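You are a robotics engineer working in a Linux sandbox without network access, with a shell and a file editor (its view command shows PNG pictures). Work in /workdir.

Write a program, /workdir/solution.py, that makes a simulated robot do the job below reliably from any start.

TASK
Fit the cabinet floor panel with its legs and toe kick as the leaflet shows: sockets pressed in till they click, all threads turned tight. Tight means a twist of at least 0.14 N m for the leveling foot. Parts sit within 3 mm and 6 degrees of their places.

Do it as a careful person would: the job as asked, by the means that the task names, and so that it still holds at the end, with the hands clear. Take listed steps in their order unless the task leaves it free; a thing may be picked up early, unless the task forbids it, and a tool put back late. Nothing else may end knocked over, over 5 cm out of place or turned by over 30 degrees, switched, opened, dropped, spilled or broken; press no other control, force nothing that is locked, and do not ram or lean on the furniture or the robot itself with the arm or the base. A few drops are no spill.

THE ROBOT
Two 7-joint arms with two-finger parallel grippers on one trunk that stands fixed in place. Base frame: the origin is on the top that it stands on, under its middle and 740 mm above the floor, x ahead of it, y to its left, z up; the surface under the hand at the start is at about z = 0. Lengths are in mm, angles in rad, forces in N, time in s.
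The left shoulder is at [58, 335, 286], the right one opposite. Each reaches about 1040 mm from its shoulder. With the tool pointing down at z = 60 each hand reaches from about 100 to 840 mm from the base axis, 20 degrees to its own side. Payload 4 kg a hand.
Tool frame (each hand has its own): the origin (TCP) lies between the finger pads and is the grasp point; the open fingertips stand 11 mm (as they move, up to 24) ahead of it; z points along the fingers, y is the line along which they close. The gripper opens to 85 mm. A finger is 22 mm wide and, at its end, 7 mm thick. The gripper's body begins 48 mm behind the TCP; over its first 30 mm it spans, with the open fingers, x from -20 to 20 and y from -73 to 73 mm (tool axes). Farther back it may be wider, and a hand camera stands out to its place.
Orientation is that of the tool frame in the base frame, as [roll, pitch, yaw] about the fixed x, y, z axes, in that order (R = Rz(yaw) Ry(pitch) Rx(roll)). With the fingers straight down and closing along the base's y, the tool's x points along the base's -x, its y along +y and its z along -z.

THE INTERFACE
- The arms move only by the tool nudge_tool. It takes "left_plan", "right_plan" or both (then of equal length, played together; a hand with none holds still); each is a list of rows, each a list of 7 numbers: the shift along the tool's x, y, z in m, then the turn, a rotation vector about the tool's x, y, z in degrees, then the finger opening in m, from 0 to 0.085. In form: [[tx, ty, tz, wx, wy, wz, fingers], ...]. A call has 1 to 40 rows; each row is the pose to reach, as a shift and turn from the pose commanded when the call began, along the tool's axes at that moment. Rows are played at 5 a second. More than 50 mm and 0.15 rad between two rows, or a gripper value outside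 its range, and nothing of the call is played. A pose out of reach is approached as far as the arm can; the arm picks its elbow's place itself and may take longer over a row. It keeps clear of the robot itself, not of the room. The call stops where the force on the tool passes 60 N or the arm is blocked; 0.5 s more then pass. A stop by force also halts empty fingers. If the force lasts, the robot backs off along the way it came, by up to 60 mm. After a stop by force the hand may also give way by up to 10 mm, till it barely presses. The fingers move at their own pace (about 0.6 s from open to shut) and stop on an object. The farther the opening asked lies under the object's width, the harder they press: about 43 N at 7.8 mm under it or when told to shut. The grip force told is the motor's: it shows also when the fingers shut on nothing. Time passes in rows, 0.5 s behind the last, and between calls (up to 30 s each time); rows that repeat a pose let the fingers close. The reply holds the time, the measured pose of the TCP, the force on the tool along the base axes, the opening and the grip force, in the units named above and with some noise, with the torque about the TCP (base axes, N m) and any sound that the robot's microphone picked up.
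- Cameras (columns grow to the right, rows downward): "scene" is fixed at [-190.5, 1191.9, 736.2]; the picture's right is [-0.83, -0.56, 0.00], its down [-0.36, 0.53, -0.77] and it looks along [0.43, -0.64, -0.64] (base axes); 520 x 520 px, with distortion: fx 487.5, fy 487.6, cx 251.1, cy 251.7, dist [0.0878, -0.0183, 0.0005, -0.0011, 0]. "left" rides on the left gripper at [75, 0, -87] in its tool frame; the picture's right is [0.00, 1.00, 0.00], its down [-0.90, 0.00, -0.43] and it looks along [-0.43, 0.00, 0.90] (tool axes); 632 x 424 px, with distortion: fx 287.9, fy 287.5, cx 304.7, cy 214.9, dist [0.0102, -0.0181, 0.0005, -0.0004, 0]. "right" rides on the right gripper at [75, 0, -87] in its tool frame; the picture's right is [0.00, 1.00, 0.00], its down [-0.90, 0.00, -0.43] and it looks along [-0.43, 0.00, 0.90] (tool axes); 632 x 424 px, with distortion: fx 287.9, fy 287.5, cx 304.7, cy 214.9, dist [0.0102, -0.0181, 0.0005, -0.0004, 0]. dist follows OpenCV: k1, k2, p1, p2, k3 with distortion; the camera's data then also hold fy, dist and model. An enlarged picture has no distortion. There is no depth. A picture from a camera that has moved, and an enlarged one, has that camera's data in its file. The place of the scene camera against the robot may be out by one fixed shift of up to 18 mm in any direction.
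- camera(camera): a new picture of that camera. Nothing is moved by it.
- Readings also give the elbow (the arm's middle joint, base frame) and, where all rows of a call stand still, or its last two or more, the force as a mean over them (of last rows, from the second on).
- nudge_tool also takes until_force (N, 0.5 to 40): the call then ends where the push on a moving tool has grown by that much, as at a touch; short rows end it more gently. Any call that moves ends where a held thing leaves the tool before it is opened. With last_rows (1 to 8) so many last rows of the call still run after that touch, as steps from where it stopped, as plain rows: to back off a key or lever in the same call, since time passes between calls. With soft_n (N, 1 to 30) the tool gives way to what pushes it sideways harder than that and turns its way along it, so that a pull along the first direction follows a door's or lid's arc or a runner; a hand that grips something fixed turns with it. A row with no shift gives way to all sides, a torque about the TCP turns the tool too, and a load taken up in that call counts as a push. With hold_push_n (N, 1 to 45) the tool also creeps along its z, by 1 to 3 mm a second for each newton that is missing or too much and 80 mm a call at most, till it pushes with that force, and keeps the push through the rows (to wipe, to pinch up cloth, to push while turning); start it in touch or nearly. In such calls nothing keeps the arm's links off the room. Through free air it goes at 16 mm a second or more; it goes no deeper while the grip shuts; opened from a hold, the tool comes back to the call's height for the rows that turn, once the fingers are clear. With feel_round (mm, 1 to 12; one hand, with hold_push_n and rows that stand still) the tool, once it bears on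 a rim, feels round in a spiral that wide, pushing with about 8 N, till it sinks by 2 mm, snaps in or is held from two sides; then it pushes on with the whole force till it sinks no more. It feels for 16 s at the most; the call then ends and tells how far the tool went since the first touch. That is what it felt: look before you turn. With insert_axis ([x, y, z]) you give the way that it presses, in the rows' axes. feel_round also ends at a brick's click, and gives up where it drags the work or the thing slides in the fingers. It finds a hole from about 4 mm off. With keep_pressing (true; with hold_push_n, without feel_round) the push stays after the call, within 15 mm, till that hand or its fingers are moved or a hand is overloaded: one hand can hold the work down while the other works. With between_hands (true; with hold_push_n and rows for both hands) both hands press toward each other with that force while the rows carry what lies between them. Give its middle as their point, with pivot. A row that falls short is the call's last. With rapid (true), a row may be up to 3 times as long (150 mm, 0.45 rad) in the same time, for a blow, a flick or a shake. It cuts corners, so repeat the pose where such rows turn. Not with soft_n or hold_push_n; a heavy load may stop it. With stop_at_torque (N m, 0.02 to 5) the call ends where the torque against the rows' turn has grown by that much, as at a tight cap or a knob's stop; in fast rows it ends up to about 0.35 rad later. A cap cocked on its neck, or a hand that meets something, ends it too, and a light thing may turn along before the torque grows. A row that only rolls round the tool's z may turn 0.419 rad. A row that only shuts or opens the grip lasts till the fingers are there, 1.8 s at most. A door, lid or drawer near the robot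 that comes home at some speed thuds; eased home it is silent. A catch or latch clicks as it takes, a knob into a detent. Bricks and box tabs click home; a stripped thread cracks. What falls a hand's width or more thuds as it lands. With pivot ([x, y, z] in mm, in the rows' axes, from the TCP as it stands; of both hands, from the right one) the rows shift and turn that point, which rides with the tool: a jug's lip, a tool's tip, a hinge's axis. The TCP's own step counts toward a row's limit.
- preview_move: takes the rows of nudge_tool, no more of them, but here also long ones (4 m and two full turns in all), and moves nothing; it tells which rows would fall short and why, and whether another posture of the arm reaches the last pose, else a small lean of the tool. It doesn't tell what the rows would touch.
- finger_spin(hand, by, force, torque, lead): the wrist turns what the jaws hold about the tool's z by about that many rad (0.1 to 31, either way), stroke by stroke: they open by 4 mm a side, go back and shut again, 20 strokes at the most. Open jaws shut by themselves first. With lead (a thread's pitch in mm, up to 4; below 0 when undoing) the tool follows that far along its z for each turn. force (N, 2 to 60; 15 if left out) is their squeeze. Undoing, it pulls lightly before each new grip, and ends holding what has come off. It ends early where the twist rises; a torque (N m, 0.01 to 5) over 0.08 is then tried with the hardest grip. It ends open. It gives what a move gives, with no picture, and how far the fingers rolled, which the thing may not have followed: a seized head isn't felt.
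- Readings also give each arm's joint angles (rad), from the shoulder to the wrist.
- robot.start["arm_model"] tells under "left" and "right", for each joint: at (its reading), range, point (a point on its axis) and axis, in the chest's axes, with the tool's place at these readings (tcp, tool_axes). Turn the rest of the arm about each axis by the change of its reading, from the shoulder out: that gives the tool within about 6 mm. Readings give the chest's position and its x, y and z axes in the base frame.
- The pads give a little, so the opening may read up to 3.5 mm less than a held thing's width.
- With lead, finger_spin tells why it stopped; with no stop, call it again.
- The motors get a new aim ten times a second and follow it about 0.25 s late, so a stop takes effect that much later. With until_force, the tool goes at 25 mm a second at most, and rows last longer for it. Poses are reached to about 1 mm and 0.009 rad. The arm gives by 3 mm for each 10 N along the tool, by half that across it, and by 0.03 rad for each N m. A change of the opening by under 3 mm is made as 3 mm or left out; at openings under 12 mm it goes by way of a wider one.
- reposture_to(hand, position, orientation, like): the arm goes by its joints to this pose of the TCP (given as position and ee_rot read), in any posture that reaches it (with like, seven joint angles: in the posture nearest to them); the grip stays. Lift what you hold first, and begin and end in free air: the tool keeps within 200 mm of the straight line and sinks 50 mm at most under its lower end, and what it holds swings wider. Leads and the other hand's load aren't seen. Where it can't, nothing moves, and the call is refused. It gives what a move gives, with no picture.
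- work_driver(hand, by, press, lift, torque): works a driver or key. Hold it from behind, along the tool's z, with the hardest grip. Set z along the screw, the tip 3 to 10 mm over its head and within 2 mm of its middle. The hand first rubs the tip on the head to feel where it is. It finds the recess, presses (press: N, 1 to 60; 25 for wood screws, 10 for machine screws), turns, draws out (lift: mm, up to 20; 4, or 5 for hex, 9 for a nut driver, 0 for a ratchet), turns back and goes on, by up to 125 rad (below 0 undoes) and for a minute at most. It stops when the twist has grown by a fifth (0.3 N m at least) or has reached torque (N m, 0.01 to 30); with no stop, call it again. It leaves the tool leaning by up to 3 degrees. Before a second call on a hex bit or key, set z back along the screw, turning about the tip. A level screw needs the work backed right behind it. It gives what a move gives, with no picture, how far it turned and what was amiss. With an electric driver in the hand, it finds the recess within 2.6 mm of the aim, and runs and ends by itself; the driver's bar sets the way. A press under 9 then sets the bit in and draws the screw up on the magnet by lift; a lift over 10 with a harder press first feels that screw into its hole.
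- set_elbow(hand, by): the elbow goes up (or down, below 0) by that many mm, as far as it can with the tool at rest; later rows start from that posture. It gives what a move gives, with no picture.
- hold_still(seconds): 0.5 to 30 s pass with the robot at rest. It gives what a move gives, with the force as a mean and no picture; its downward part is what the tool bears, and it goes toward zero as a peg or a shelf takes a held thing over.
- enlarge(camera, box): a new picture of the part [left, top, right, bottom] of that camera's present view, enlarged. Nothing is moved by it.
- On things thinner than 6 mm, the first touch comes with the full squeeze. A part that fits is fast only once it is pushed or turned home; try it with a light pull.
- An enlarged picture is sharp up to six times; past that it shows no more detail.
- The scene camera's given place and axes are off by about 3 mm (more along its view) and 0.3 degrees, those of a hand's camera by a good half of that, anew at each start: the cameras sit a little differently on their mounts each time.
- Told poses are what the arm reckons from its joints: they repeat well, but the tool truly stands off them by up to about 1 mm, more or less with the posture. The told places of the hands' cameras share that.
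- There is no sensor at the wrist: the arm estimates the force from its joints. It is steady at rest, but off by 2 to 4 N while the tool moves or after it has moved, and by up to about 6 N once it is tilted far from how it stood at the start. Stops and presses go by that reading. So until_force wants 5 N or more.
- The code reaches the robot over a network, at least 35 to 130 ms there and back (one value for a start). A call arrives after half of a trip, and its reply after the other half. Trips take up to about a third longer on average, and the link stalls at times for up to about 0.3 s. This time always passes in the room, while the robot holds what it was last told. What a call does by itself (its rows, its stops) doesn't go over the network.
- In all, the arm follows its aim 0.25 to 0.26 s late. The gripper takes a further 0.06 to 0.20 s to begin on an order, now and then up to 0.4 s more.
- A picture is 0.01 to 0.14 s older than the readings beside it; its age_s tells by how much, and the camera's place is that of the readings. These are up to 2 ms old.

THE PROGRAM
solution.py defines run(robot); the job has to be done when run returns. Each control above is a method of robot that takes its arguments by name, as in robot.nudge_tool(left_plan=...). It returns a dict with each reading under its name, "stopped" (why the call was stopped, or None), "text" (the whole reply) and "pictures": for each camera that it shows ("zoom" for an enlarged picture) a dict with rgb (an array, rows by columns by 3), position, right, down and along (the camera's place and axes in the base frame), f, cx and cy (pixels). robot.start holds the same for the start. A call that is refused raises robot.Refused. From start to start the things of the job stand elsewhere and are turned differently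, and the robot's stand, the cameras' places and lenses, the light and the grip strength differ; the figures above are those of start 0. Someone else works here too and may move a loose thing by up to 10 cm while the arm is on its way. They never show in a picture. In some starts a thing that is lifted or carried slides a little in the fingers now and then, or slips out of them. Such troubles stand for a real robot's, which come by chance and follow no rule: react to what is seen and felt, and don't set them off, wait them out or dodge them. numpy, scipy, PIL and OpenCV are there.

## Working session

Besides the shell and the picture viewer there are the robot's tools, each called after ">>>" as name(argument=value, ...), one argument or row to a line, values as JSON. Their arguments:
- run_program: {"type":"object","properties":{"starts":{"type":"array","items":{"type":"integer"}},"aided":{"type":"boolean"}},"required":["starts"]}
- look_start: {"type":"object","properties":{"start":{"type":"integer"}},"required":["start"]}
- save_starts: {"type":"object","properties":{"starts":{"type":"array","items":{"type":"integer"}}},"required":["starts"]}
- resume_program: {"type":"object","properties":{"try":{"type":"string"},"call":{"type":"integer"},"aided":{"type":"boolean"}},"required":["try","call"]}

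Start 0 reads:
time: 0.0
left_position: [441.8, 608.9, 274.3]
left_ee_rot: [-3.141, 0.0, -3.141]
left_wrist_force: [0.0, 0.0, 0.0]
left_torque: [0.0, 0.0, 0.0]
left_finger_gap: 85.3
left_grip_force: 0.0
left_joint angles: [-0.394, 0.426, 0.367, 1.443, -0.154, 1.302, -2.37]
left_elbow: [220.1, 402.9, 668.0]
right_position: [376.2, 11.3, 252.2]
right_ee_rot: [3.141, 0.0, -3.141]
right_wrist_force: [0.0, 0.0, 0.0]
right_torque: [0.0, 0.0, 0.0]
right_finger_gap: 85.3
right_grip_force: 0.0
right_joint angles: [0.813, 0.417, -0.01, 1.508, 0.005, 1.218, 2.316]
right_elbow: [181.0, -210.0, 671.0]
chest position: [0.0, 0.1, 285.7]
chest axes: [[1.0, 0.0, 0.0], [0.0, 1.0, 0.0], [0.0, 0.0, 1.0]]
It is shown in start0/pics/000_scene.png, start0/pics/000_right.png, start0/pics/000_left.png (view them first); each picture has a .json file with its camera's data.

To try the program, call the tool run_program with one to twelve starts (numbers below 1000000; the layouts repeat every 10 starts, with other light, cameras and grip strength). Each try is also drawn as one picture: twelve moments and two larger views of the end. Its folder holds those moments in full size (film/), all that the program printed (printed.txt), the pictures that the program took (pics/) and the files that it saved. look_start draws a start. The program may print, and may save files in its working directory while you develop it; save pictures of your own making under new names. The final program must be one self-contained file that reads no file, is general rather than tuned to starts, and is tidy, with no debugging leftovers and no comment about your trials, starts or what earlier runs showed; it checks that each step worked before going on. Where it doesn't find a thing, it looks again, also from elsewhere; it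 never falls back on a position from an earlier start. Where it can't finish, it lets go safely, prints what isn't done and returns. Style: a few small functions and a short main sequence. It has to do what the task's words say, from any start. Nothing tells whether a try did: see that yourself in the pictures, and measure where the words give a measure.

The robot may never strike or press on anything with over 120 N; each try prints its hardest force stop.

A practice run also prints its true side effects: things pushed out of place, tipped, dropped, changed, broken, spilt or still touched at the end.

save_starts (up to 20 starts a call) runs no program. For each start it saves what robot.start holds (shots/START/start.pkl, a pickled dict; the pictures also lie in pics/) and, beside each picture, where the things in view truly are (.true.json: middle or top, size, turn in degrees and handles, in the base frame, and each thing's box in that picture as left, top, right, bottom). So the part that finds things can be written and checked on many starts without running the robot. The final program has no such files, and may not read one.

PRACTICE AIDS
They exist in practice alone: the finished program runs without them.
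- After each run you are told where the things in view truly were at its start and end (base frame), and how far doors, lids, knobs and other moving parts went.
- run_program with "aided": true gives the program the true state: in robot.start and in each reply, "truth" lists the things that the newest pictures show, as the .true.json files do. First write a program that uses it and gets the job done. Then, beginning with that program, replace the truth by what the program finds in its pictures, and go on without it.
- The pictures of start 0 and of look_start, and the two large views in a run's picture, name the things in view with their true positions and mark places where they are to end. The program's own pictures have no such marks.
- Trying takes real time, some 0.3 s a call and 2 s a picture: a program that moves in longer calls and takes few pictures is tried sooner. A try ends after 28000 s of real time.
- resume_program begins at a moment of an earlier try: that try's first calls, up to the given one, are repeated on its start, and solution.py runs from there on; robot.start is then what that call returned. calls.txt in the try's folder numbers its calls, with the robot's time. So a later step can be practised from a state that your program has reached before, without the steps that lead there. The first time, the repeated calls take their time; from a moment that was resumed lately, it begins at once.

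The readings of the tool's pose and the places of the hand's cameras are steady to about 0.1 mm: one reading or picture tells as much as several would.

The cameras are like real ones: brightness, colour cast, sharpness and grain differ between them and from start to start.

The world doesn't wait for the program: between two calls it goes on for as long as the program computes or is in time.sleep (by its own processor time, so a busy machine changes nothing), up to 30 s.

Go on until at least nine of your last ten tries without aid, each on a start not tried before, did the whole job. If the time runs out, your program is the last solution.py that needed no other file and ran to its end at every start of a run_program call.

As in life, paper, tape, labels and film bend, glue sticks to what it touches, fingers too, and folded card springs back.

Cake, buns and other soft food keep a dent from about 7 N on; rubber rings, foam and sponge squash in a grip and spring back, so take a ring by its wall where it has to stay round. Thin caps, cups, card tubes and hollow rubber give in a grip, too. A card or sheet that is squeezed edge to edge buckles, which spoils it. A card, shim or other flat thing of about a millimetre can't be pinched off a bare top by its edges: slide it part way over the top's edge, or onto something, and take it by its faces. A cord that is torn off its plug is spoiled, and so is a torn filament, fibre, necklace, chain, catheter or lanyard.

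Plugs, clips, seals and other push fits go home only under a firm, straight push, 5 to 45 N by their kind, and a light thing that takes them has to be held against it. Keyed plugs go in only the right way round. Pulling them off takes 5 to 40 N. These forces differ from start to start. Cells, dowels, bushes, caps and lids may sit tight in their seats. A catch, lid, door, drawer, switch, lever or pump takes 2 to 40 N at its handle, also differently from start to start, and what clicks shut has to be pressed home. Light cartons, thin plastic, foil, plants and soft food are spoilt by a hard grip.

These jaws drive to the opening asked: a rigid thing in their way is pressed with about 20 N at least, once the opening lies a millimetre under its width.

```bash
cd /workdir && ls -laR . | head -50 && cat start0/pics/*.json
```

```text
.:
total 16
drwxr-xr-x  4 agent agent 4096 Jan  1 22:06 .
drwxr-xr-x 22 root  root  4096 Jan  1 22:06 ..
drwxr-xr-x  2 agent agent 4096 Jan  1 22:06 pics
drwxr-xr-x  3 agent agent 4096 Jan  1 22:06 start0

./pics:
total 8
drwxr-xr-x 2 agent agent 4096 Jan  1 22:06 .
drwxr-xr-x 4 agent agent 4096 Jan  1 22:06 ..

./start0:
total 12
drwxr-xr-x 3 agent agent 4096 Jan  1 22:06 .
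drwxr-xr-x 4 agent agent 4096 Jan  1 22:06 ..
drwxr-xr-x 2 agent agent 4096 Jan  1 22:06 pics

./start0/pics:
total 1124
drwxr-xr-x 2 agent agent   4096 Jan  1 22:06 .
drwxr-xr-x 3 agent agent   4096 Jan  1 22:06 ..
-rw-r--r-- 1 agent agent    269 Jan  1  1970 000_left.json
-rw-r--r-- 1 agent agent 319893 Jan  1  1970 000_left.png
-rw-r--r-- 1 agent agent    271 Jan  1  1970 000_right.json
-rw-r--r-- 1 agent agent 357969 Jan  1  1970 000_right.png
-rw-r--r-- 1 agent agent    275 Jan  1  1970 000_scene.json
-rw-r--r-- 1 agent agent 443116 Jan  1  1970 000_scene.png
{"position": [366.0, 609.0, 360.7], "right": [0.0007, 1.0, -0.0004], "down": [0.9029, -0.0005, 0.43], "along": [0.43, -0.0006, -0.9029], "f": 287.9, "cx": 304.7, "cy": 214.9, "fy": 287.5, "dist": [0.0102, -0.0181, 0.0005, -0.0004, 0], "model": "radial", "age_s": 0.039}{"position": [301.7, 10.3, 338.9], "right": [0.0011, 1.0, 0.0004], "down": [0.9029, -0.0012, 0.4297], "along": [0.4297, -0.0002, -0.9029], "f": 287.9, "cx": 304.7, "cy": 214.9, "fy": 287.5, "dist": [0.0102, -0.0181, 0.0005, -0.0004, 0], "model": "radial", "age_s": 0.053}{"position": [-190.5, 1191.9, 736.2], "right": [-0.8279, -0.5609, 0.0], "down": [-0.3565, 0.5262, -0.772], "along": [0.433, -0.6392, -0.6356], "f": 487.5, "cx": 251.1, "cy": 251.7, "fy": 487.6, "dist": [0.0878, -0.0183, 0.0005, -0.0011, 0], "model": "radial", "age_s": 0.117}
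```

View /workdir/start0/pics/000_scene.png

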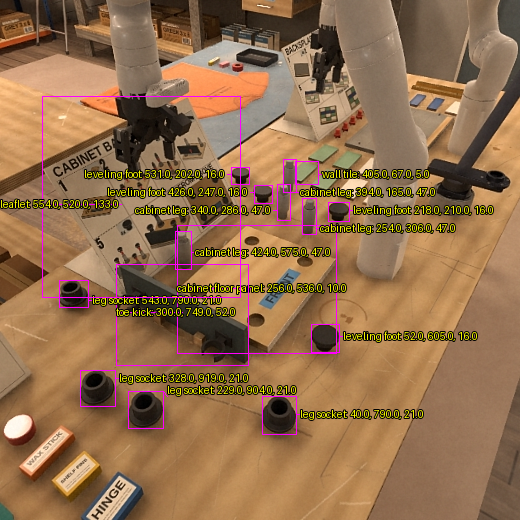

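View /workdir/start0/pics/000_right.png

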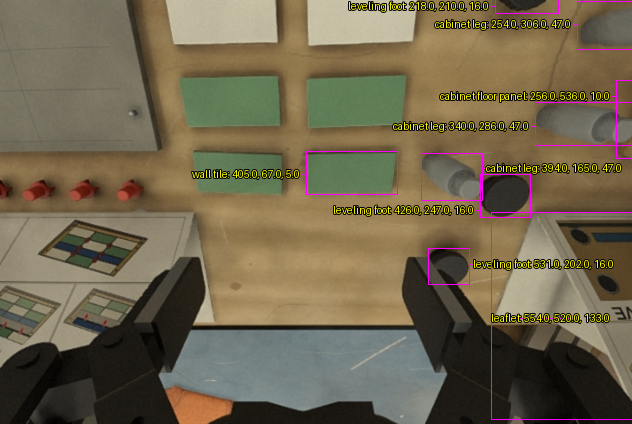

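View /workdir/start0/pics/000_left.png

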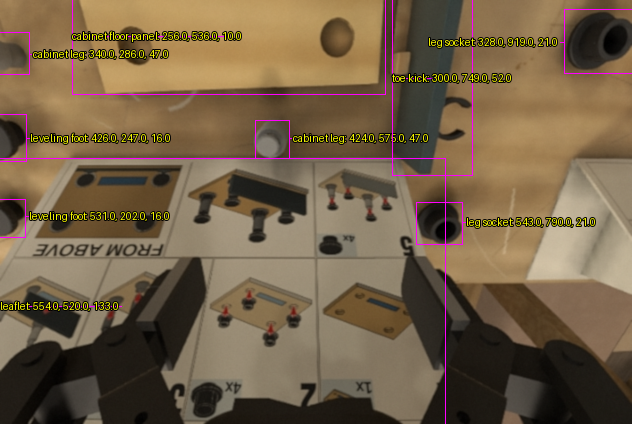

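>>> save_starts(
  starts=[0,1,2,3,4,5,6,7,8,9,10,11,12,13,14,15,16,17,18,19],
)

```text
shots/0: start.pkl, pics/000_scene.true.json, pics/000_right.true.json, pics/000_left.true.json
shots/1: start.pkl, pics/000_scene.true.json, pics/000_right.true.json, pics/000_left.true.json
shots/2: start.pkl, pics/000_scene.true.json, pics/000_right.true.json, pics/000_left.true.json
shots/3: start.pkl, pics/000_scene.true.json, pics/000_right.true.json, pics/000_left.true.json
shots/4: start.pkl, pics/000_scene.true.json, pics/000_right.true.json, pics/000_left.true.json
shots/5: start.pkl, pics/000_scene.true.json, pics/000_right.true.json, pics/000_left.true.json
shots/6: start.pkl, pics/000_scene.true.json, pics/000_right.true.json, pics/000_left.true.json
shots/7: start.pkl, pics/000_scene.true.json, pics/000_right.true.json, pics/000_left.true.json
shots/8: start.pkl, pics/000_scene.true.json, pics/000_right.true.json, pics/000_left.true.json
shots/9: start.pkl, pics/000_scene.true.json, pics/000_right.true.json, pics/000_left.true.json
shots/10: start.pkl, pics/000_scene.true.json, pics/000_right.true.json, pics/000_left.true.json
shots/11: start.pkl, pics/000_scene.true.json, pics/000_right.true.json, pics/000_left.true.json
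shots/12: start.pkl, pics/000_scene.true.json, pics/000_right.true.json, pics/000_left.true.json
shots/13: start.pkl, pics/000_scene.true.json, pics/000_right.true.json, pics/000_left.true.json
shots/14: start.pkl, pics/000_scene.true.json, pics/000_right.true.json, pics/000_left.true.json
shots/15: start.pkl, pics/000_scene.true.json, pics/000_right.true.json, pics/000_left.true.json
shots/16: start.pkl, pics/000_scene.true.json, pics/000_right.true.json, pics/000_left.true.json
shots/17: start.pkl, pics/000_scene.true.json, pics/000_right.true.json, pics/000_left.true.json
shots/18: start.pkl, pics/000_scene.true.json, pics/000_right.true.json, pics/000_left.true.json
shots/19: start.pkl, pics/000_scene.true.json, pics/000_right.true.json, pics/000_left.true.json
```

```bash
cd /workdir && ls -R shots | head -40; cat shots/0/pics/*scene*.true.json; nproc; free -g; python3 -c "import cv2, scipy, numpy; print(cv2.__version__, scipy.__version__, numpy.__version__)"; pip list 2>/dev/null | head -50
```

```text
shots:
0
1
10
11
12
13
14
15
16
17
18
19
2
3
4
5
6
7
8
9

shots/0:
pics
start.pkl

shots/0/pics:
000_left.json
000_left.png
000_left.true.json
000_right.json
000_right.png
000_right.true.json
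000_scene.json
000_scene.png
000_scene.true.json

shots/1:
pics
start.pkl
{"time_s": 0.0, "things": [{"name": "cabinet floor panel", "centre": [256.0, 536.0, 10.0], "size": [300.0, 240.0, 19.0], "yaw": -88.0, "tilt": 0, "foot_top_z": [0.0, 19.0], "box": [177, 225, 336, 353]}, {"name": "cabinet leg", "centre": [394.0, 165.0, 47.0], "size": [32.0, 32.0, 93.0], "yaw": -41.0, "tilt": 0, "foot_top_z": [0.0, 93.0], "box": [283, 159, 296, 192]}, {"name": "cabinet leg", "centre": [424.0, 575.0, 47.0], "size": [32.0, 32.0, 93.0], "yaw": 86.0, "tilt": 0, "foot_top_z": [0.0, 93.0], "box": [175, 231, 191, 269]}, {"name": "cabinet leg", "centre": [340.0, 286.0, 47.0], "size": [32.0, 32.0, 93.0], "yaw": -98.0, "tilt": 0, "foot_top_z": [0.0, 93.0], "box": [277, 184, 290, 220]}, {"name": "cabinet leg", "centre": [254.0, 306.0, 47.0], "size": [32.0, 32.0, 93.0], "yaw": 91.0, "tilt": 0, "foot_top_z": [0.0, 93.0], "box": [302, 198, 316, 234]}, {"name": "toe kick", "centre": [300.0, 749.0, 52.0], "size": [300.0, 60.0, 92.0], "yaw": 0.0, "tilt": 0, "foot_top_z": [6.0, 98.0], "box": [116, 264, 248, 365]}, {"name": "leg socket", "centre": [40.0, 790.0, 21.0], "size": [56.0, 56.0, 41.0], "yaw": -139.0, "tilt": 0, "foot_top_z": [0.0, 41.0], "box": [262, 396, 296, 434]}, {"name": "leveling foot", "centre": [52.0, 605.0, 16.0], "size": [50.0, 50.0, 32.0], "yaw": 13.0, "tilt": 0, "foot_top_z": [0.0, 32.0], "box": [311, 324, 339, 352]}, {"name": "leg socket", "centre": [229.0, 904.0, 21.0], "size": [56.0, 56.0, 41.0], "yaw": 117.0, "tilt": 0, "foot_top_z": [0.0, 41.0], "box": [128, 391, 163, 428]}, {"name": "leveling foot", "centre": [426.0, 247.0, 16.0], "size": [50.0, 50.0, 32.0], "yaw": -131.0, "tilt": 0, "foot_top_z": [0.0, 32.0], "box": [254, 185, 272, 203]}, {"name": "leg socket", "centre": [328.0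, 919.0, 21.0], "size": [56.0, 56.0, 41.0], "yaw": -34.0, "tilt": 0, "foot_top_z": [0.0, 41.0], "box": [80, 370, 115, 406]}, {"name": "leveling foot", "centre": [218.0, 210.0, 16.0], "size": [50.0, 50.0, 32.0], "yaw": 117.0, "tilt": 0, "foot_top_z": [0.0, 32.0], "box": [328, 202, 349, 221]}, {"name": "leg socket", "centre": [543.0, 790.0, 21.0], "size": [56.0, 56.0, 41.0], "yaw": -108.0, "tilt": 0, "foot_top_z": [0.0, 41.0], "box": [59, 280, 88, 307]}, {"name": "leveling foot", "centre": [531.0, 202.0, 16.0], "size": [50.0, 50.0, 32.0], "yaw": -32.0, "tilt": 0, "foot_top_z": [0.0, 32.0], "box": [231, 167, 249, 184]}, {"name": "leaflet", "centre": [554.0, 520.0, 133.0], "size": [420.0, 193.0, 265.0], "yaw": -90.0, "tilt": 0, "foot_top_z": [0.0, 265.0], "box": [42, 96, 240, 297]}, {"name": "wall tile", "centre": [405.0, 67.0, 5.0], "size": [104.0, 50.0, 9.0], "yaw": -89.0, "tilt": 0, "foot_top_z": [0.0, 9.0], "box": [295, 161, 318, 184]}]}2
               total        used        free      shared  buff/cache   available
Mem:               3           0           3           0           0           3
Swap:              0           0           0
4.12.0 1.16.1 2.3.5
```

```bash
cd /workdir && python3 -c "
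import pickle, json, numpy as np
from PIL import Image
s=pickle.load(open('shots/0/start.pkl','rb'))
for k,v in s.items():
    if k=='pictures':
        for c,p in v.items(): print(c,{a:(b.shape if a=='rgb' else b) for a,b in p.items()})
    else: print(k,':',v)
W=Image.new('RGB',(520*4,520*3))
for i in range(12):
    W.paste(Image.open(f'shots/{i}/pics/000_scene.png'),(520*(i%4),520*(i//4)))
W.save('m.png')
for i in range(12):
    s=pickle.load(open(f'shots/{i}/start.pkl','rb'))
    print('---',i, s['left_position'],s['right_position'],s['pictures']['scene']['position'],s['pictures']['scene']['along'], s['chest position'])
    T={}
    for c in ['scene','left','right']:
        for t in json.load(open(f'shots/{i}/pics/000_{c}.true.json'))['things']:
            T.setdefault(t['name'],set()).add((tuple(t['centre']),t['yaw'],tuple(t['size'])))
    for n,v in T.items(): print('  ',n,[(tuple(int(x) for x in a),b) for a,b,c in v], list(v)[0][2])
"
```

```text
stopped : None
text : time: 0.0
left_position: [441.8, 608.9, 274.3]
left_ee_rot: [-3.141, 0.0, -3.141]
left_wrist_force: [0.0, 0.0, 0.0]
left_torque: [0.0, 0.0, 0.0]
left_finger_gap: 85.3
left_grip_force: 0.0
left_joint angles: [-0.394, 0.426, 0.367, 1.443, -0.154, 1.302, -2.37]
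left_elbow: [220.1, 402.9, 668.0]
right_position: [376.2, 11.3, 252.2]
right_ee_rot: [3.141, 0.0, -3.141]
right_wrist_force: [0.0, 0.0, 0.0]
right_torque: [0.0, 0.0, 0.0]
right_finger_gap: 85.3
right_grip_force: 0.0
right_joint angles: [0.813, 0.417, -0.01, 1.508, 0.005, 1.218, 2.316]
right_elbow: [181.0, -210.0, 671.0]
chest position: [0.0, 0.1, 285.7]
chest axes: [[1.0, 0.0, 0.0], [0.0, 1.0, 0.0], [0.0, 0.0, 1.0]]
time : 0.0
left_position : [441.8, 608.9, 274.3]
left_ee_rot : [-3.141, 0.0, -3.141]
left_wrist_force : [0.0, 0.0, 0.0]
left_torque : [0.0, 0.0, 0.0]
left_finger_gap : 85.3
left_grip_force : 0.0
left_joint angles : [-0.394, 0.426, 0.367, 1.443, -0.154, 1.302, -2.37]
left_elbow : [220.1, 402.9, 668.0]
right_position : [376.2, 11.3, 252.2]
right_ee_rot : [3.141, 0.0, -3.141]
right_wrist_force : [0.0, 0.0, 0.0]
right_torque : [0.0, 0.0, 0.0]
right_finger_gap : 85.3
right_grip_force : 0.0
right_joint angles : [0.813, 0.417, -0.01, 1.508, 0.005, 1.218, 2.316]
right_elbow : [181.0, -210.0, 671.0]
chest position : [0.0, 0.1, 285.7]
chest axes : [[1.0, 0.0, 0.0], [0.0, 1.0, 0.0], [0.0, 0.0, 1.0]]
scene {'position': array([-190.5, 1191.9,  736.2]), 'right': array([-0.8279, -0.5609,  0.    ]), 'down': array([-0.3565,  0.5262, -0.772 ]), 'along': array([ 0.433 , -0.6392, -0.6356]), 'f': 487.5, 'cx': 251.1, 'cy': 251.7, 'fy': 487.6, 'dist': array([ 0.0878, -0.0183,  0.0005, -0.0011,  0.    ]), 'model': 'radial', 'age_s': 0.117, 'rgb': (520, 520, 3)}
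right {'position': array([301.7,  10.3, 338.9]), 'right': array([1.1e-03, 1.0e+00, 4.0e-04]), 'down': array([ 0.9029, -0.0012,  0.4297]), 'along': array([ 4.297e-01, -2.000e-04, -9.029e-01]), 'f': 287.9, 'cx': 304.7, 'cy': 214.9, 'fy': 287.5, 'dist': array([ 0.0102, -0.0181,  0.0005, -0.0004,  0.    ]), 'model': 'radial', 'age_s': 0.053, 'rgb': (424, 632, 3)}
left {'position': array([366. , 609. , 360.7]), 'right': array([ 7.e-04,  1.e+00, -4.e-04]), 'down': array([ 9.029e-01, -5.000e-04,  4.300e-01]), 'along': array([ 4.300e-01, -6.000e-04, -9.029e-01]), 'f': 287.9, 'cx': 304.7, 'cy': 214.9, 'fy': 287.5, 'dist': array([ 0.0102, -0.0181,  0.0005, -0.0004,  0.    ]), 'model': 'radial', 'age_s': 0.039, 'rgb': (424, 632, 3)}
arm_model : {'left': {'at': [-0.39444, 0.42499, 0.36565, 1.44269, -0.15394, 1.30219, -2.37051], 'range': [[-3.05433, 3.05433], [-2.19911, 2.19911], [-3.05433, 3.05433], [0.03491, 2.53073], [-3.05433, 3.05433], [-2.04204, 2.04204], [-3.05433, 3.05433]], 'point': [[60.0, 330.0, -128.3], [57.9, 335.0, 0.0], [135.6, 374.2, 191.7], [219.9, 402.8, 382.4], [368.2, 538.2, 326.1], [441.6, 609.2, 298.0], [441.7, 609.0, 130.5]], 'axis': [[0.0, 0.0, -1.0], [-0.3842, 0.9232, 0.0], [0.3807, 0.1585, 0.911], [-0.6596, 0.737, 0.1475], [0.6914, 0.6719, -0.2656], [-0.697, 0.7171, -0.0004], [0.0001, -0.0005, -1.0]], 'slides': [False, False, False, False, False, False, False], 'tcp': [441.7, 608.9, -11.5], 'tool_axes': [[-1.0, -0.0001, -0.0001], [-0.0001, 1.0, -0.0005], [0.0001, -0.0005, -1.0]]}, 'right': {'at': [0.81332, 0.41713, -0.01134, 1.50727, 0.00489, 1.21754, 2.31588], 'range': [[-3.05433, 3.05433], [-2.19911, 2.19911], [-3.05433, 3.05433], [0.03491, 2.53073], [-3.05433, 3.05433], [-2.04204, 2.04204], [-3.05433, 3.05433]], 'point': [[60.0, -330.0, -128.3], [63.9, -333.7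, 0.0], [127.1, -276.2, 192.4], [181.0, -209.9, 384.8], [308.9, -61.9, 312.6], [376.2, 11.2, 276.0], [376.1, 11.3, 108.5]], 'axis': [[0.0, 0.0, 1.0], [-0.7266, 0.6871, 0.0], [-0.2783, -0.2943, -0.9143], [-0.7336, 0.6796, 0.0046], [-0.6364, -0.6893, 0.3461], [-0.7348, 0.6783, 0.0], [0.0001, 0.0001, 1.0]], 'slides': [False, False, False, False, False, False, False], 'tcp': [376.1, 11.3, -33.5], 'tool_axes': [[-1.0, 0.0004, 0.0001], [0.0004, 1.0, -0.0001], [-0.0001, -0.0001, -1.0]]}}
--- 0 [441.8, 608.9, 274.3] [376.2, 11.3, 252.2] [-190.5 1191.9  736.2] [ 0.433  -0.6392 -0.6356] [0.0, 0.1, 285.7]
   cabinet floor panel [((256, 536, 10), -88.0)] (300.0, 240.0, 19.0)
   cabinet leg [((394, 165, 47), -41.0), ((340, 286, 47), -98.0), ((254, 306, 47), 91.0), ((424, 575, 47), 86.0)] (32.0, 32.0, 93.0)
   toe kick [((300, 749, 52), 0.0)] (300.0, 60.0, 92.0)
   leg socket [((229, 904, 21), 117.0), ((328, 919, 21), -34.0), ((543, 790, 21), -108.0), ((40, 790, 21), -139.0)] (56.0, 56.0, 41.0)
   leveling foot [((218, 210, 16), 117.0), ((531, 202, 16), -32.0), ((52, 605, 16), 13.0), ((426, 247, 16), -131.0)] (50.0, 50.0, 32.0)
   leaflet [((554, 520, 133), -90.0)] (420.0, 193.0, 265.0)
   wall tile [((405, 67, 5), -89.0)] (104.0, 50.0, 9.0)
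--- 1 [483.9, 542.4, 244.4] [376.2, -1.7, 306.1] [-441.   874.4  994.6] [ 0.5235 -0.5482 -0.6522] [0.0, -0.1, 286.0]
   cabinet floor panel [((342, 93, 10), -92.0)] (300.0, 240.0, 19.0)
   cabinet leg [((564, -250, 47), 47.0), ((382, -270, 47), -125.0), ((210, -259, 47), 54.0), ((125, 48, 47), -108.0)] (32.0, 32.0, 93.0)
   toe kick [((350, 299, 52), 0.0)] (300.0, 60.0, 92.0)
   leg socket [((283, 470, 21), 112.0), ((569, 337, 21), -106.0), ((456, 446, 21), -55.0), ((170, 432, 21), -172.0)] (56.0, 56.0, 41.0)
   leveling foot [((113, -50, 16), 137.0), ((301, -180, 16), -136.0), ((126, -186, 16), -57.0), ((444, -147, 16), -63.0)] (50.0, 50.0, 32.0)
   bumper tin [((425, 585, 10), -90.0)] (44.0, 44.0, 20.0)
   leaflet [((604, 715, 133), -90.0)] (420.0, 193.0, 265.0)
--- 2 [513.0, 420.8, 294.7] [456.2, -54.2, 260.6] [-1068.2 -1306.8  1400.5] [ 0.5793  0.5992 -0.5526] [0.0, 0.1, 285.8]
   cabinet floor panel [((317, -6, 10), -91.0)] (300.0, 240.0, 19.0)
   cabinet leg [((339, -395, 47), 149.0), ((148, -111, 47), -30.0), ((471, 27, 47), 9.0)] (32.0, 32.0, 93.0)
   toe kick [((350, 199, 52), 0.0)] (300.0, 60.0, 92.0)
   leg socket [((381, 296, 21), -25.0), ((481, 290, 21), -155.0), ((176, 344, 21), 140.0), ((420, 385, 21), -105.0)] (56.0, 56.0, 41.0)
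   leveling foot [((418, -376, 16), -161.0), ((191, -335, 16), -164.0), ((457, -276, 16), -111.0), ((324, -263, 16), -81.0)] (50.0, 50.0, 32.0)
   leaflet [((604, 615, 133), -90.0), ((604, -30, 133), -90.0)] (420.0, 193.0, 265.0)
   bumper tin [((425, 485, 10), -90.0)] (44.0, 44.0, 20.0)
--- 3 [410.2, 208.7, 279.6] [408.3, -211.6, 345.3] [  1.2 826.9 377.2] [ 0.398  -0.8623 -0.313 ] [0.1, 0.0, 285.7]
   cabinet floor panel [((364, -22, 10), -89.0)] (300.0, 240.0, 19.0)
   cabinet leg [((541, -335, 47), -61.0), ((453, -227, 47), 119.0), ((371, -223, 47), -89.0)] (32.0, 32.0, 93.0)
   toe kick [((350, 199, 52), 0.0)] (300.0, 60.0, 92.0)
   leg socket [((572, 312, 21), -94.0), ((387, 312, 21), -177.0), ((168, 335, 21), -147.0), ((280, 283, 21), 103.0)] (56.0, 56.0, 41.0)
   leveling foot [((390, -349, 16), -103.0), ((268, -271, 16), -94.0), ((314, -348, 16), 84.0)] (50.0, 50.0, 32.0)
   leaflet [((604, -30, 133), -90.0)] (420.0, 193.0, 265.0)
   bumper tin [((425, 485, 10), -90.0)] (44.0, 44.0, 20.0)
   wax carton [((357, 485, 9), -88.0)] (78.0, 28.0, 18.0)
   pin carton [((290, 485, 10), -94.0)] (56.0, 38.0, 20.0)
--- 4 [414.8, 198.8, 270.1] [500.4, -211.7, 301.6] [-879.9 1345.7 1502.2] [ 0.5235 -0.5987 -0.6062] [0.1, 0.2, 285.8]
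   cabinet floor panel [((355, -42, 10), -83.0)] (300.0, 240.0, 19.0)
   cabinet leg [((105, -179, 47), 24.0), ((478, -369, 47), 155.0), ((156, -276, 47), 10.0), ((180, -160, 47), 149.0)] (32.0, 32.0, 93.0)
   toe kick [((350, 199, 52), 0.0)] (300.0, 60.0, 92.0)
   leg socket [((113, 194, 21), -170.0), ((432, 279, 21), 5.0), ((458, 360, 21), 87.0), ((355, 360, 21), -14.0)] (56.0, 56.0, 41.0)
   leveling foot [((328, -381, 16), 110.0), ((325, -290, 16), 119.0), ((402, -303, 16), 93.0), ((222, -280, 16), -19.0)] (50.0, 50.0, 32.0)
   leaflet [((604, -30, 133), -90.0)] (420.0, 193.0, 265.0)
   bumper tin [((425, 485, 10), -90.0)] (44.0, 44.0, 20.0)
--- 5 [445.2, 113.9, 289.9] [477.1, -260.1, 266.5] [-30.8 449.8 945.6] [ 0.2686 -0.442  -0.8559] [-0.0, 0.0, 285.7]
   cabinet floor panel [((339, -61, 10), -90.0)] (300.0, 240.0, 19.0)
   cabinet leg [((337, -308, 47), -17.0), ((434, -253, 47), 136.0), ((202, -374, 47), 72.0), ((261, -305, 47), -103.0)] (32.0, 32.0, 93.0)
   toe kick [((350, 199, 52), 0.0)] (300.0, 60.0, 92.0)
   leg socket [((145, -18, 21), 25.0), ((542, 308, 21), 165.0), ((334, 338, 21), 150.0), ((177, 322, 21), 149.0)] (56.0, 56.0, 41.0)
   leveling foot [((65, -160, 16), -153.0), ((530, -335, 16), -56.0), ((367, -376, 16), 105.0), ((155, -151, 16), 107.0)] (50.0, 50.0, 32.0)
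   leaflet [((604, -30, 133), -90.0)] (420.0, 193.0, 265.0)
   wall tile [((455, -483, 5), -89.0)] (104.0, 50.0, 9.0)
--- 6 [459.7, 509.7, 275.5] [376.0, 10.1, 255.0] [-549.6 1250.7 1192.3] [ 0.5019 -0.601  -0.622 ] [-0.1, 0.1, 286.0]
   cabinet floor panel [((333, 199, 10), -91.0)] (300.0, 240.0, 19.0)
   cabinet leg [((430, -32, 47), 51.0), ((244, 2, 47), 29.0), ((328, -39, 47), 95.0)] (32.0, 32.0, 93.0)
   toe kick [((350, 399, 52), 0.0)] (300.0, 60.0, 92.0)
   leg socket [((504, 534, 21), -116.0), ((397, 479, 21), -180.0), ((278, 516, 21), 178.0), ((401, 594, 21), 7.0)] (56.0, 56.0, 41.0)
   leveling foot [((108, 14, 16), -23.0), ((249, -139, 16), 161.0), ((592, -103, 16), 28.0), ((103, -162, 16), -63.0)] (50.0, 50.0, 32.0)
   bumper tin [((425, 685, 10), -90.0)] (44.0, 44.0, 20.0)
   leaflet [((604, 170, 133), -90.0)] (420.0, 193.0, 265.0)
   wax carton [((357, 685, 9), -88.0)] (78.0, 28.0, 18.0)
--- 7 [461.2, 550.3, 306.4] [373.0, 53.0, 273.3] [-19.3 991.  629.1] [ 0.2922 -0.7712 -0.5656] [-0.1, -0.0, 285.7]
   cabinet floor panel [((320, 167, 10), -89.0)] (300.0, 240.0, 19.0)
   cabinet leg [((189, -29, 47), 3.0), ((152, 98, 47), 8.0), ((469, -136, 47), 96.0)] (32.0, 32.0, 93.0)
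   toe kick [((350, 399, 52), 0.0)] (300.0, 60.0, 92.0)
   leg socket [((580, 446, 21), 9.0), ((252, 492, 21), 24.0), ((102, 514, 21), 50.0), ((316, 580, 21), 175.0)] (56.0, 56.0, 41.0)
   leveling foot [((400, -82, 16), 66.0), ((566, -118, 16), -63.0), ((229, -97, 16), 61.0)] (50.0, 50.0, 32.0)
   leaflet [((604, 170, 133), -90.0)] (420.0, 193.0, 265.0)
   bumper tin [((425, 685, 10), -90.0)] (44.0, 44.0, 20.0)
   wax carton [((357, 685, 9), -88.0)] (78.0, 28.0, 18.0)
   pin carton [((290, 685, 10), -94.0)] (56.0, 38.0, 20.0)
--- 8 [479.4, 543.9, 283.7] [375.1, 33.3, 269.6] [ -14.7 1141.7  803.7] [ 0.2317 -0.7185 -0.6558] [0.1, 0.1, 285.7]
   cabinet floor panel [((308, 377, 10), -93.0)] (300.0, 240.0, 19.0)
   cabinet leg [((570, 117, 47), 17.0), ((403, 17, 47), 15.0), ((254, 163, 47), 150.0), ((596, 47, 47), 26.0)] (32.0, 32.0, 93.0)
   toe kick [((335, 584, 46), 180.0)] (300.0, 60.0, 92.0)
   leg socket [((139, 682, 21), 5.0), ((411, 779, 21), -121.0), ((229, 697, 21), 121.0), ((548, 740, 21), -174.0)] (56.0, 56.0, 41.0)
   leveling foot [((190, 50, 16), -58.0), ((19, 174, 16), -71.0), ((499, 99, 16), 84.0), ((400, 156, 16), -136.0)] (50.0, 50.0, 32.0)
   wall tile [((375, -83, 5), -88.0)] (104.0, 50.0, 9.0)
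   leaflet [((604, 370, 133), -90.0)] (420.0, 193.0, 265.0)
--- 9 [474.3, 265.7, 292.0] [426.8, -168.9, 264.2] [  37.5  -38.9 1114.2] [ 0.1468  0.0847 -0.9855] [-0.1, 0.2, 285.7]
   cabinet floor panel [((364, -23, 10), -93.0)] (300.0, 240.0, 19.0)
   cabinet leg [((450, -226, 47), -3.0), ((93, -83, 47), 90.0), ((130, -223, 47), -62.0), ((399, -274, 47), 82.0)] (32.0, 32.0, 93.0)
   toe kick [((350, 199, 52), 0.0)] (300.0, 60.0, 92.0)
   leg socket [((601, 270, 21), 64.0), ((143, 237, 21), 95.0), ((418, 303, 21), 41.0), ((152, 357, 21), -82.0)] (56.0, 56.0, 41.0)
   leveling foot [((218, -229, 16), 10.0), ((617, -311, 16), 111.0), ((273, -374, 16), 92.0), ((331, -268, 16), -141.0)] (50.0, 50.0, 32.0)
   leaflet [((604, -30, 133), -90.0)] (420.0, 193.0, 265.0)
   bumper tin [((425, 485, 10), -90.0)] (44.0, 44.0, 20.0)
--- 10 [365.9, 559.4, 349.4] [375.3, 28.6, 322.0] [-126.  1213.9  749.3] [ 0.3571 -0.6878 -0.6319] [-0.1, -0.1, 285.7]
   cabinet floor panel [((256, 536, 10), -88.0)] (300.0, 240.0, 19.0)
   cabinet leg [((394, 165, 47), -41.0), ((340, 286, 47), -98.0), ((254, 306, 47), 91.0), ((424, 575, 47), 86.0)] (32.0, 32.0, 93.0)
   toe kick [((300, 749, 52), 0.0)] (300.0, 60.0, 92.0)
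   leg socket [((229, 904, 21), 117.0), ((328, 919, 21), -34.0), ((543, 790, 21), -108.0), ((40, 790, 21), -139.0)] (56.0, 56.0, 41.0)
   leveling foot [((218, 210, 16), 117.0), ((531, 202, 16), -32.0), ((52, 605, 16), 13.0), ((426, 247, 16), -131.0)] (50.0, 50.0, 32.0)
   wall tile [((325, 67, 5), -88.0), ((405, 67, 5), -89.0)] (104.0, 50.0, 9.0)
--- 11 [476.9, 406.9, 302.9] [376.0, -24.8, 332.9] [ -673.5 -1716.2   960.2] [ 0.4466  0.8058 -0.3888] [0.2, 0.0, 285.8]
   cabinet floor panel [((342, 93, 10), -92.0)] (300.0, 240.0, 19.0)
   cabinet leg [((564, -250, 47), 47.0), ((382, -270, 47), -125.0), ((210, -259, 47), 54.0), ((125, 48, 47), -108.0)] (32.0, 32.0, 93.0)
   toe kick [((350, 299, 52), 0.0)] (300.0, 60.0, 92.0)
   leg socket [((283, 470, 21), 112.0), ((569, 337, 21), -106.0), ((456, 446, 21), -55.0), ((170, 432, 21), -172.0)] (56.0, 56.0, 41.0)
   leveling foot [((113, -50, 16), 137.0), ((301, -180, 16), -136.0), ((444, -147, 16), -63.0)] (50.0, 50.0, 32.0)
   leaflet [((593, 48, 133), -89.0)] (420.0, 193.0, 265.0)
   bumper tin [((425, 585, 10), -90.0)] (44.0, 44.0, 20.0)
   wax carton [((357, 585, 9), -88.0)] (78.0, 28.0, 18.0)
```

View /workdir/m.png

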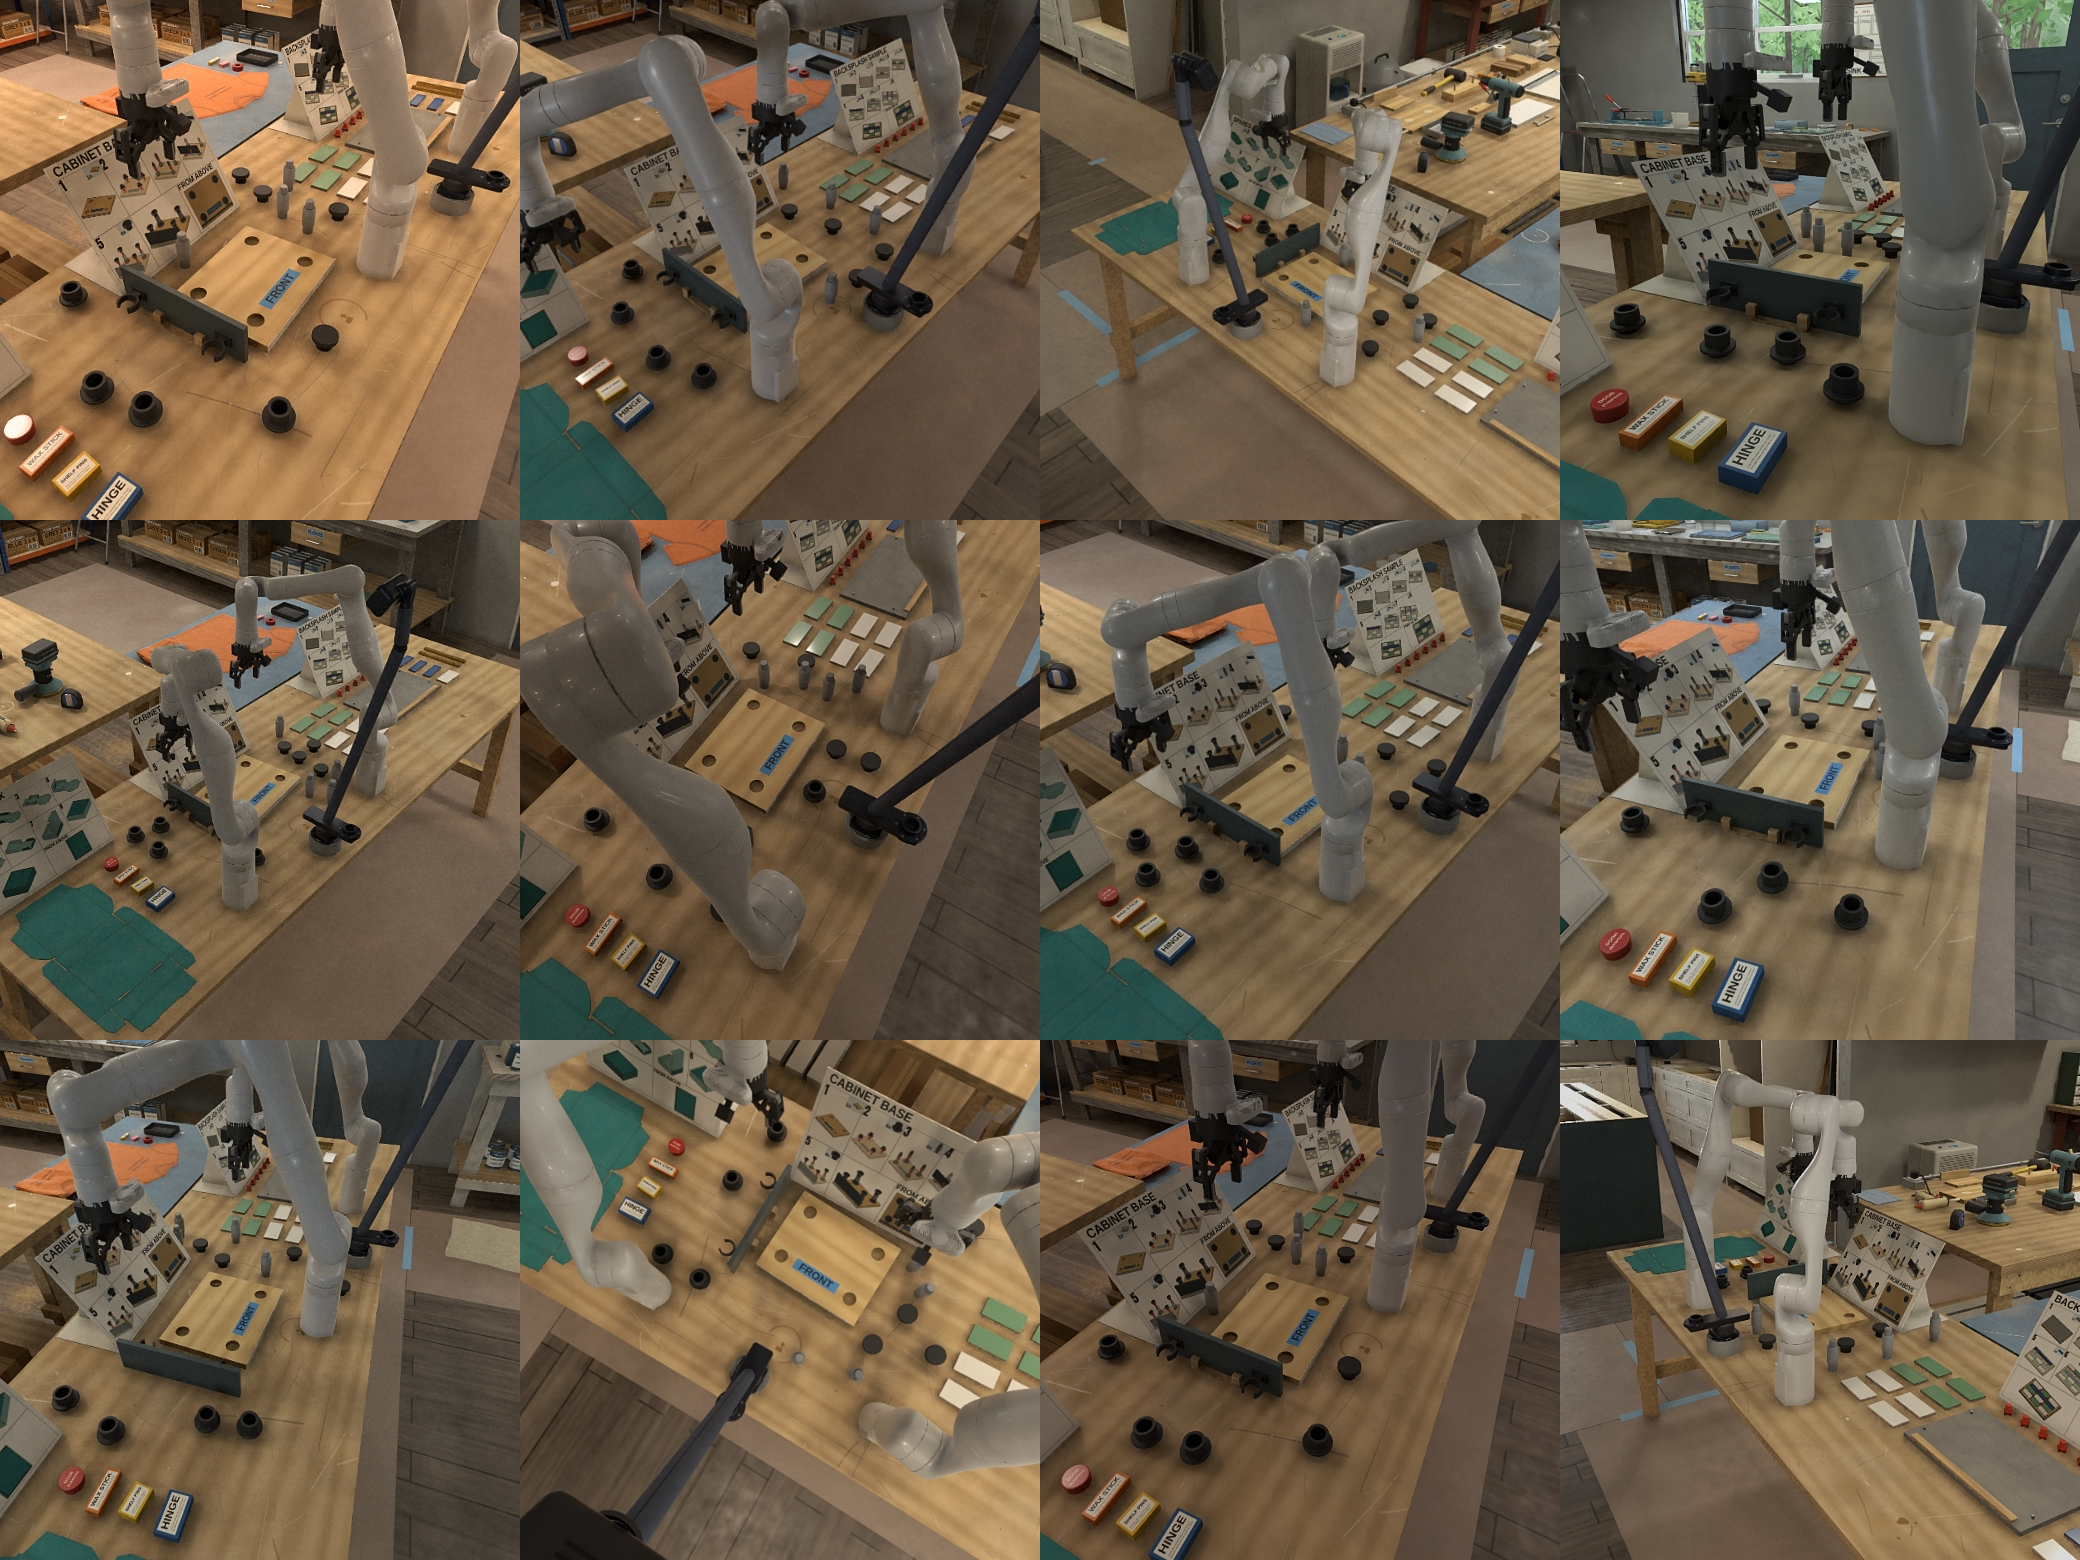

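```bash
mkdir -p /workdir/dev && cd /workdir && cat > dev/base.py <<'EOF'
import numpy as np, cv2, pickle
from scipy.spatial.transform import Rotation as Rot

def down(yaw=0.0, lean=0.0):
    """fingers down, turned by yaw (deg) about z; lean: about tool y"""
    return Rot.from_euler('z', yaw, degrees=True) * Rot.from_matrix(np.diag([-1., 1., -1.])) * Rot.from_euler('y', lean, degrees=True)

class Arm:
    def __init__(s, robot, hand):
        s.robot, s.hand = robot, hand
        s.r = robot.start
        s.p = np.array(s.r[hand + '_position'], float)
        s.R = Rot.from_euler('xyz', s.r[hand + '_ee_rot'])
        s.g = 0.085
    def sync(s):
        s.p = np.array(s.r[s.hand + '_position'], float)
        s.R = Rot.from_euler('xyz', s.r[s.hand + '_ee_rot'])
    def go(s, p=None, R=None, g=None, step=40, hold=0, **kw):
        p = s.p if p is None else np.array(p, float)
        R = s.R if R is None else R
        if g is not None: s.g = g / 1000
        d = s.R.inv().apply(p - s.p); w = (s.R.inv() * R).as_rotvec()
        n = max(1, int(np.ceil(max(np.linalg.norm(d) / step, np.linalg.norm(w) / 0.14))))
        rows = [[*(d * k / n / 1000), *np.degrees(w * k / n), s.g] for k in list(range(1, n + 1)) + [n] * hold]
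        s.r = s.robot.nudge_tool(**{s.hand + '_plan': [[float(x) for x in r] for r in rows]}, **kw)
        s.p, s.R = p, R
        if s.r['stopped']:
            print('STOP', s.r['stopped']); s.sync()
        return s.r
EOF
cat dev/base.py > solution.py; cat >> solution.py <<'EOF'

def run(robot):
    L = Arm(robot, 'left')
    print(robot.start['truth'])
    r = L.go([250, 520, 330])
    print(r.keys()); print(r['text']); print(r['pictures'].keys())
    r = L.go([330, 520, 330], down(0, 30))
    r = robot.camera(camera='left')
    print(r['text'])
    for box in [[0,0,316,212],[316,0,632,212],[158,50,474,262]]:
        r = robot.enlarge(camera='left', box=box)
    print(r['text'], {k:(v.shape if k=='rgb' else v) for k,v in r['pictures']['zoom'].items()})
    L.go([250, 700, 400], down(0))
    r = robot.camera(camera='left')
    for box in [[40,120,250,300],[40,120,145,225],[100,120,205,225],[140,150,245,255],[70,200,175,305], [100,250,260,370],[70,360,170,440], [220,150,360,240]]:
        r = robot.enlarge(camera='scene', box=box)
EOF
```

```text
(no output)
```

>>> run_program(
  starts=[0],
  aided=true,
)

```text
start 0: the program ran to its end; ended at 6 s after 16 calls; force stops 0; side effects: none; picture: runs/002_start0/film.png
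truly, at the start (base frame, mm): cabinet floor panel middle [256.0, 536.0, 10.0], turned -88.0 degrees; cabinet leg middle [394.0, 165.0, 47.0], turned -41.0 degrees; cabinet leg middle [424.0, 575.0, 47.0], turned 86.0 degrees; cabinet leg middle [340.0, 286.0, 47.0], turned -98.0 degrees; cabinet leg middle [254.0, 306.0, 47.0], turned 91.0 degrees; toe kick middle [300.0, 749.0, 52.0], turned 0.0 degrees; leg socket middle [40.0, 790.0, 21.0], turned -139.0 degrees; leveling foot middle [52.0, 605.0, 16.0], turned 13.0 degrees; leg socket middle [229.0, 904.0, 21.0], turned 117.0 degrees; leveling foot middle [426.0, 247.0, 16.0], turned -131.0 degrees; leg socket middle [328.0, 919.0, 21.0], turned -34.0 degrees; leveling foot middle [218.0, 210.0, 16.0], turned 117.0 degrees; leg socket middle [543.0, 790.0, 21.0], turned -108.0 degrees; leveling foot middle [531.0, 202.0, 16.0], turned -32.0 degrees; leaflet middle [554.0, 520.0, 133.0], turned -90.0 degrees; wall tile middle [405.0, 67.0, 5.0], turned -89.0 degrees
truly, at the end (base frame, mm): cabinet floor panel middle [256.0, 536.0, 10.0], turned -88.0 degrees; cabinet leg middle [394.0, 165.0, 47.0], turned -41.0 degrees; cabinet leg middle [424.0, 575.0, 47.0], turned 86.0 degrees; cabinet leg middle [340.0, 286.0, 47.0], turned -98.0 degrees; cabinet leg middle [254.0, 306.0, 47.0], turned 91.0 degrees; toe kick middle [300.0, 749.0, 52.0], turned 0.0 degrees; leg socket middle [40.0, 790.0, 21.0], turned -139.0 degrees; leveling foot middle [52.0, 605.0, 16.0], turned 13.0 degrees; leg socket middle [229.0, 904.0, 21.0], turned 117.0 degrees; leveling foot middle [426.0, 247.0, 16.0], turned -131.0 degrees; leg socket middle [328.0, 919.0, 21.0], turned -34.0 degrees; leveling foot middle [218.0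, 210.0, 16.0], turned 117.0 degrees; leg socket middle [543.0, 790.0, 21.0], turned -108.0 degrees; leveling foot middle [531.0, 202.0, 16.0], turned -32.0 degrees; wall tile middle [405.0, 67.0, 5.0], turned -89.0 degrees; wall tile middle [325.0, 67.0, 5.0], turned -88.0 degrees
 0, 'foot_top_z': [0.0, 41.0]}, {'name': 'leveling foot', 'centre': [426.0, 247.0, 16.0], 'size': [50.0, 50.0, 32.0], 'yaw': -131.0, 'tilt': 0, 'foot_top_z': [0.0, 32.0]}, {'name': 'leg socket', 'centre': [328.0, 919.0, 21.0], 'size': [56.0, 56.0, 41.0], 'yaw': -34.0, 'tilt': 0, 'foot_top_z': [0.0, 41.0]}, {'name': 'leveling foot', 'centre': [218.0, 210.0, 16.0], 'size': [50.0, 50.0, 32.0], 'yaw': 117.0, 'tilt': 0, 'foot_top_z': [0.0, 32.0]}, {'name': 'leg socket', 'centre': [543.0, 790.0, 21.0], 'size': [56.0, 56.0, 41.0], 'yaw': -108.0, 'tilt': 0, 'foot_top_z': [0.0, 41.0]}, {'name': 'leveling foot', 'centre': [531.0, 202.0, 16.0], 'size': [50.0, 50.0, 32.0], 'yaw': -32.0, 'tilt': 0, 'foot_top_z': [0.0, 32.0]}, {'name': 'leaflet', 'centre': [554.0, 520.0, 133.0], 'size': [420.0, 193.0, 265.0], 'yaw': -90.0, 'tilt': 0, 'foot_top_z': [0.0, 265.0]}, {'name': 'wall tile', 'centre': [405.0, 67.0, 5.0], 'size': [104.0, 50.0, 9.0], 'yaw': -89.0, 'tilt': 0, 'foot_top_z': [0.0, 9.0]}]
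dict_keys(['stopped', 'text', 'time', 'left_position', 'left_ee_rot', 'left_wrist_force', 'left_torque', 'left_finger_gap', 'left_grip_force', 'left_joint angles', 'left_elbow', 'right_position', 'right_ee_rot', 'right_wrist_force', 'right_torque', 'right_finger_gap', 'right_grip_force', 'right_joint angles', 'right_elbow', "left joints allow a turn about the tool's z of", 'chest position', 'chest axes', 'truth', 'pictures'])
time: 1.8
left_position: [249.2, 520.1, 329.5]
left_ee_rot: [3.14, 0.003, -3.141]
left_wrist_force: [0.5, -0.6, -1.1]
left_torque: [0.31, 0.09, -0.02]
left_finger_gap: 85.3
left_grip_force: 0.0
left_joint angles: [-0.353, -0.117, 0.389, 1.888, 0.044, 1.358, -2.41]
left_elbow: [14.3, 319.1, 703.7]
right_position: [376.2, 11.4, 252.1]
right_ee_rot: [3.141, 0.0, -3.141]
right_wrist_force: [0.1, 0.2, 0.0]
right_torque: [-0.03, 0.04, -0.01]
right_finger_gap: 85.3
right_grip_force: 0.0
right_joint angles: [0.813, 0.417, -0.012, 1.506, 0.005, 1.218, 2.316]
right_elbow: [180.9, -210.2, 670.0]
left joints allow a turn about the tool's z of: [6.283, -0.698]
chest position: [0.0, 0.1, 285.7]
chest axes: [[1.0, 0.0001, 0.0], [-0.0001, 1.0, 0.0], [0.0, 0.0, 1.0]]
dict_keys([])
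taken
1.98 times; it has an f, cx and cy of its own {'position': array([307.5, 519.9, 442.8]), 'right': array([0.0016, 1.    , 0.0042]), 'down': array([ 0.9969, -0.0013, -0.0795]), 'along': array([-0.0794,  0.0043, -0.9969]), 'f': 569.9, 'cx': 293.1, 'cy': 327.9, 'age_s': 0.048, 'rgb': (421, 632, 3)}
```

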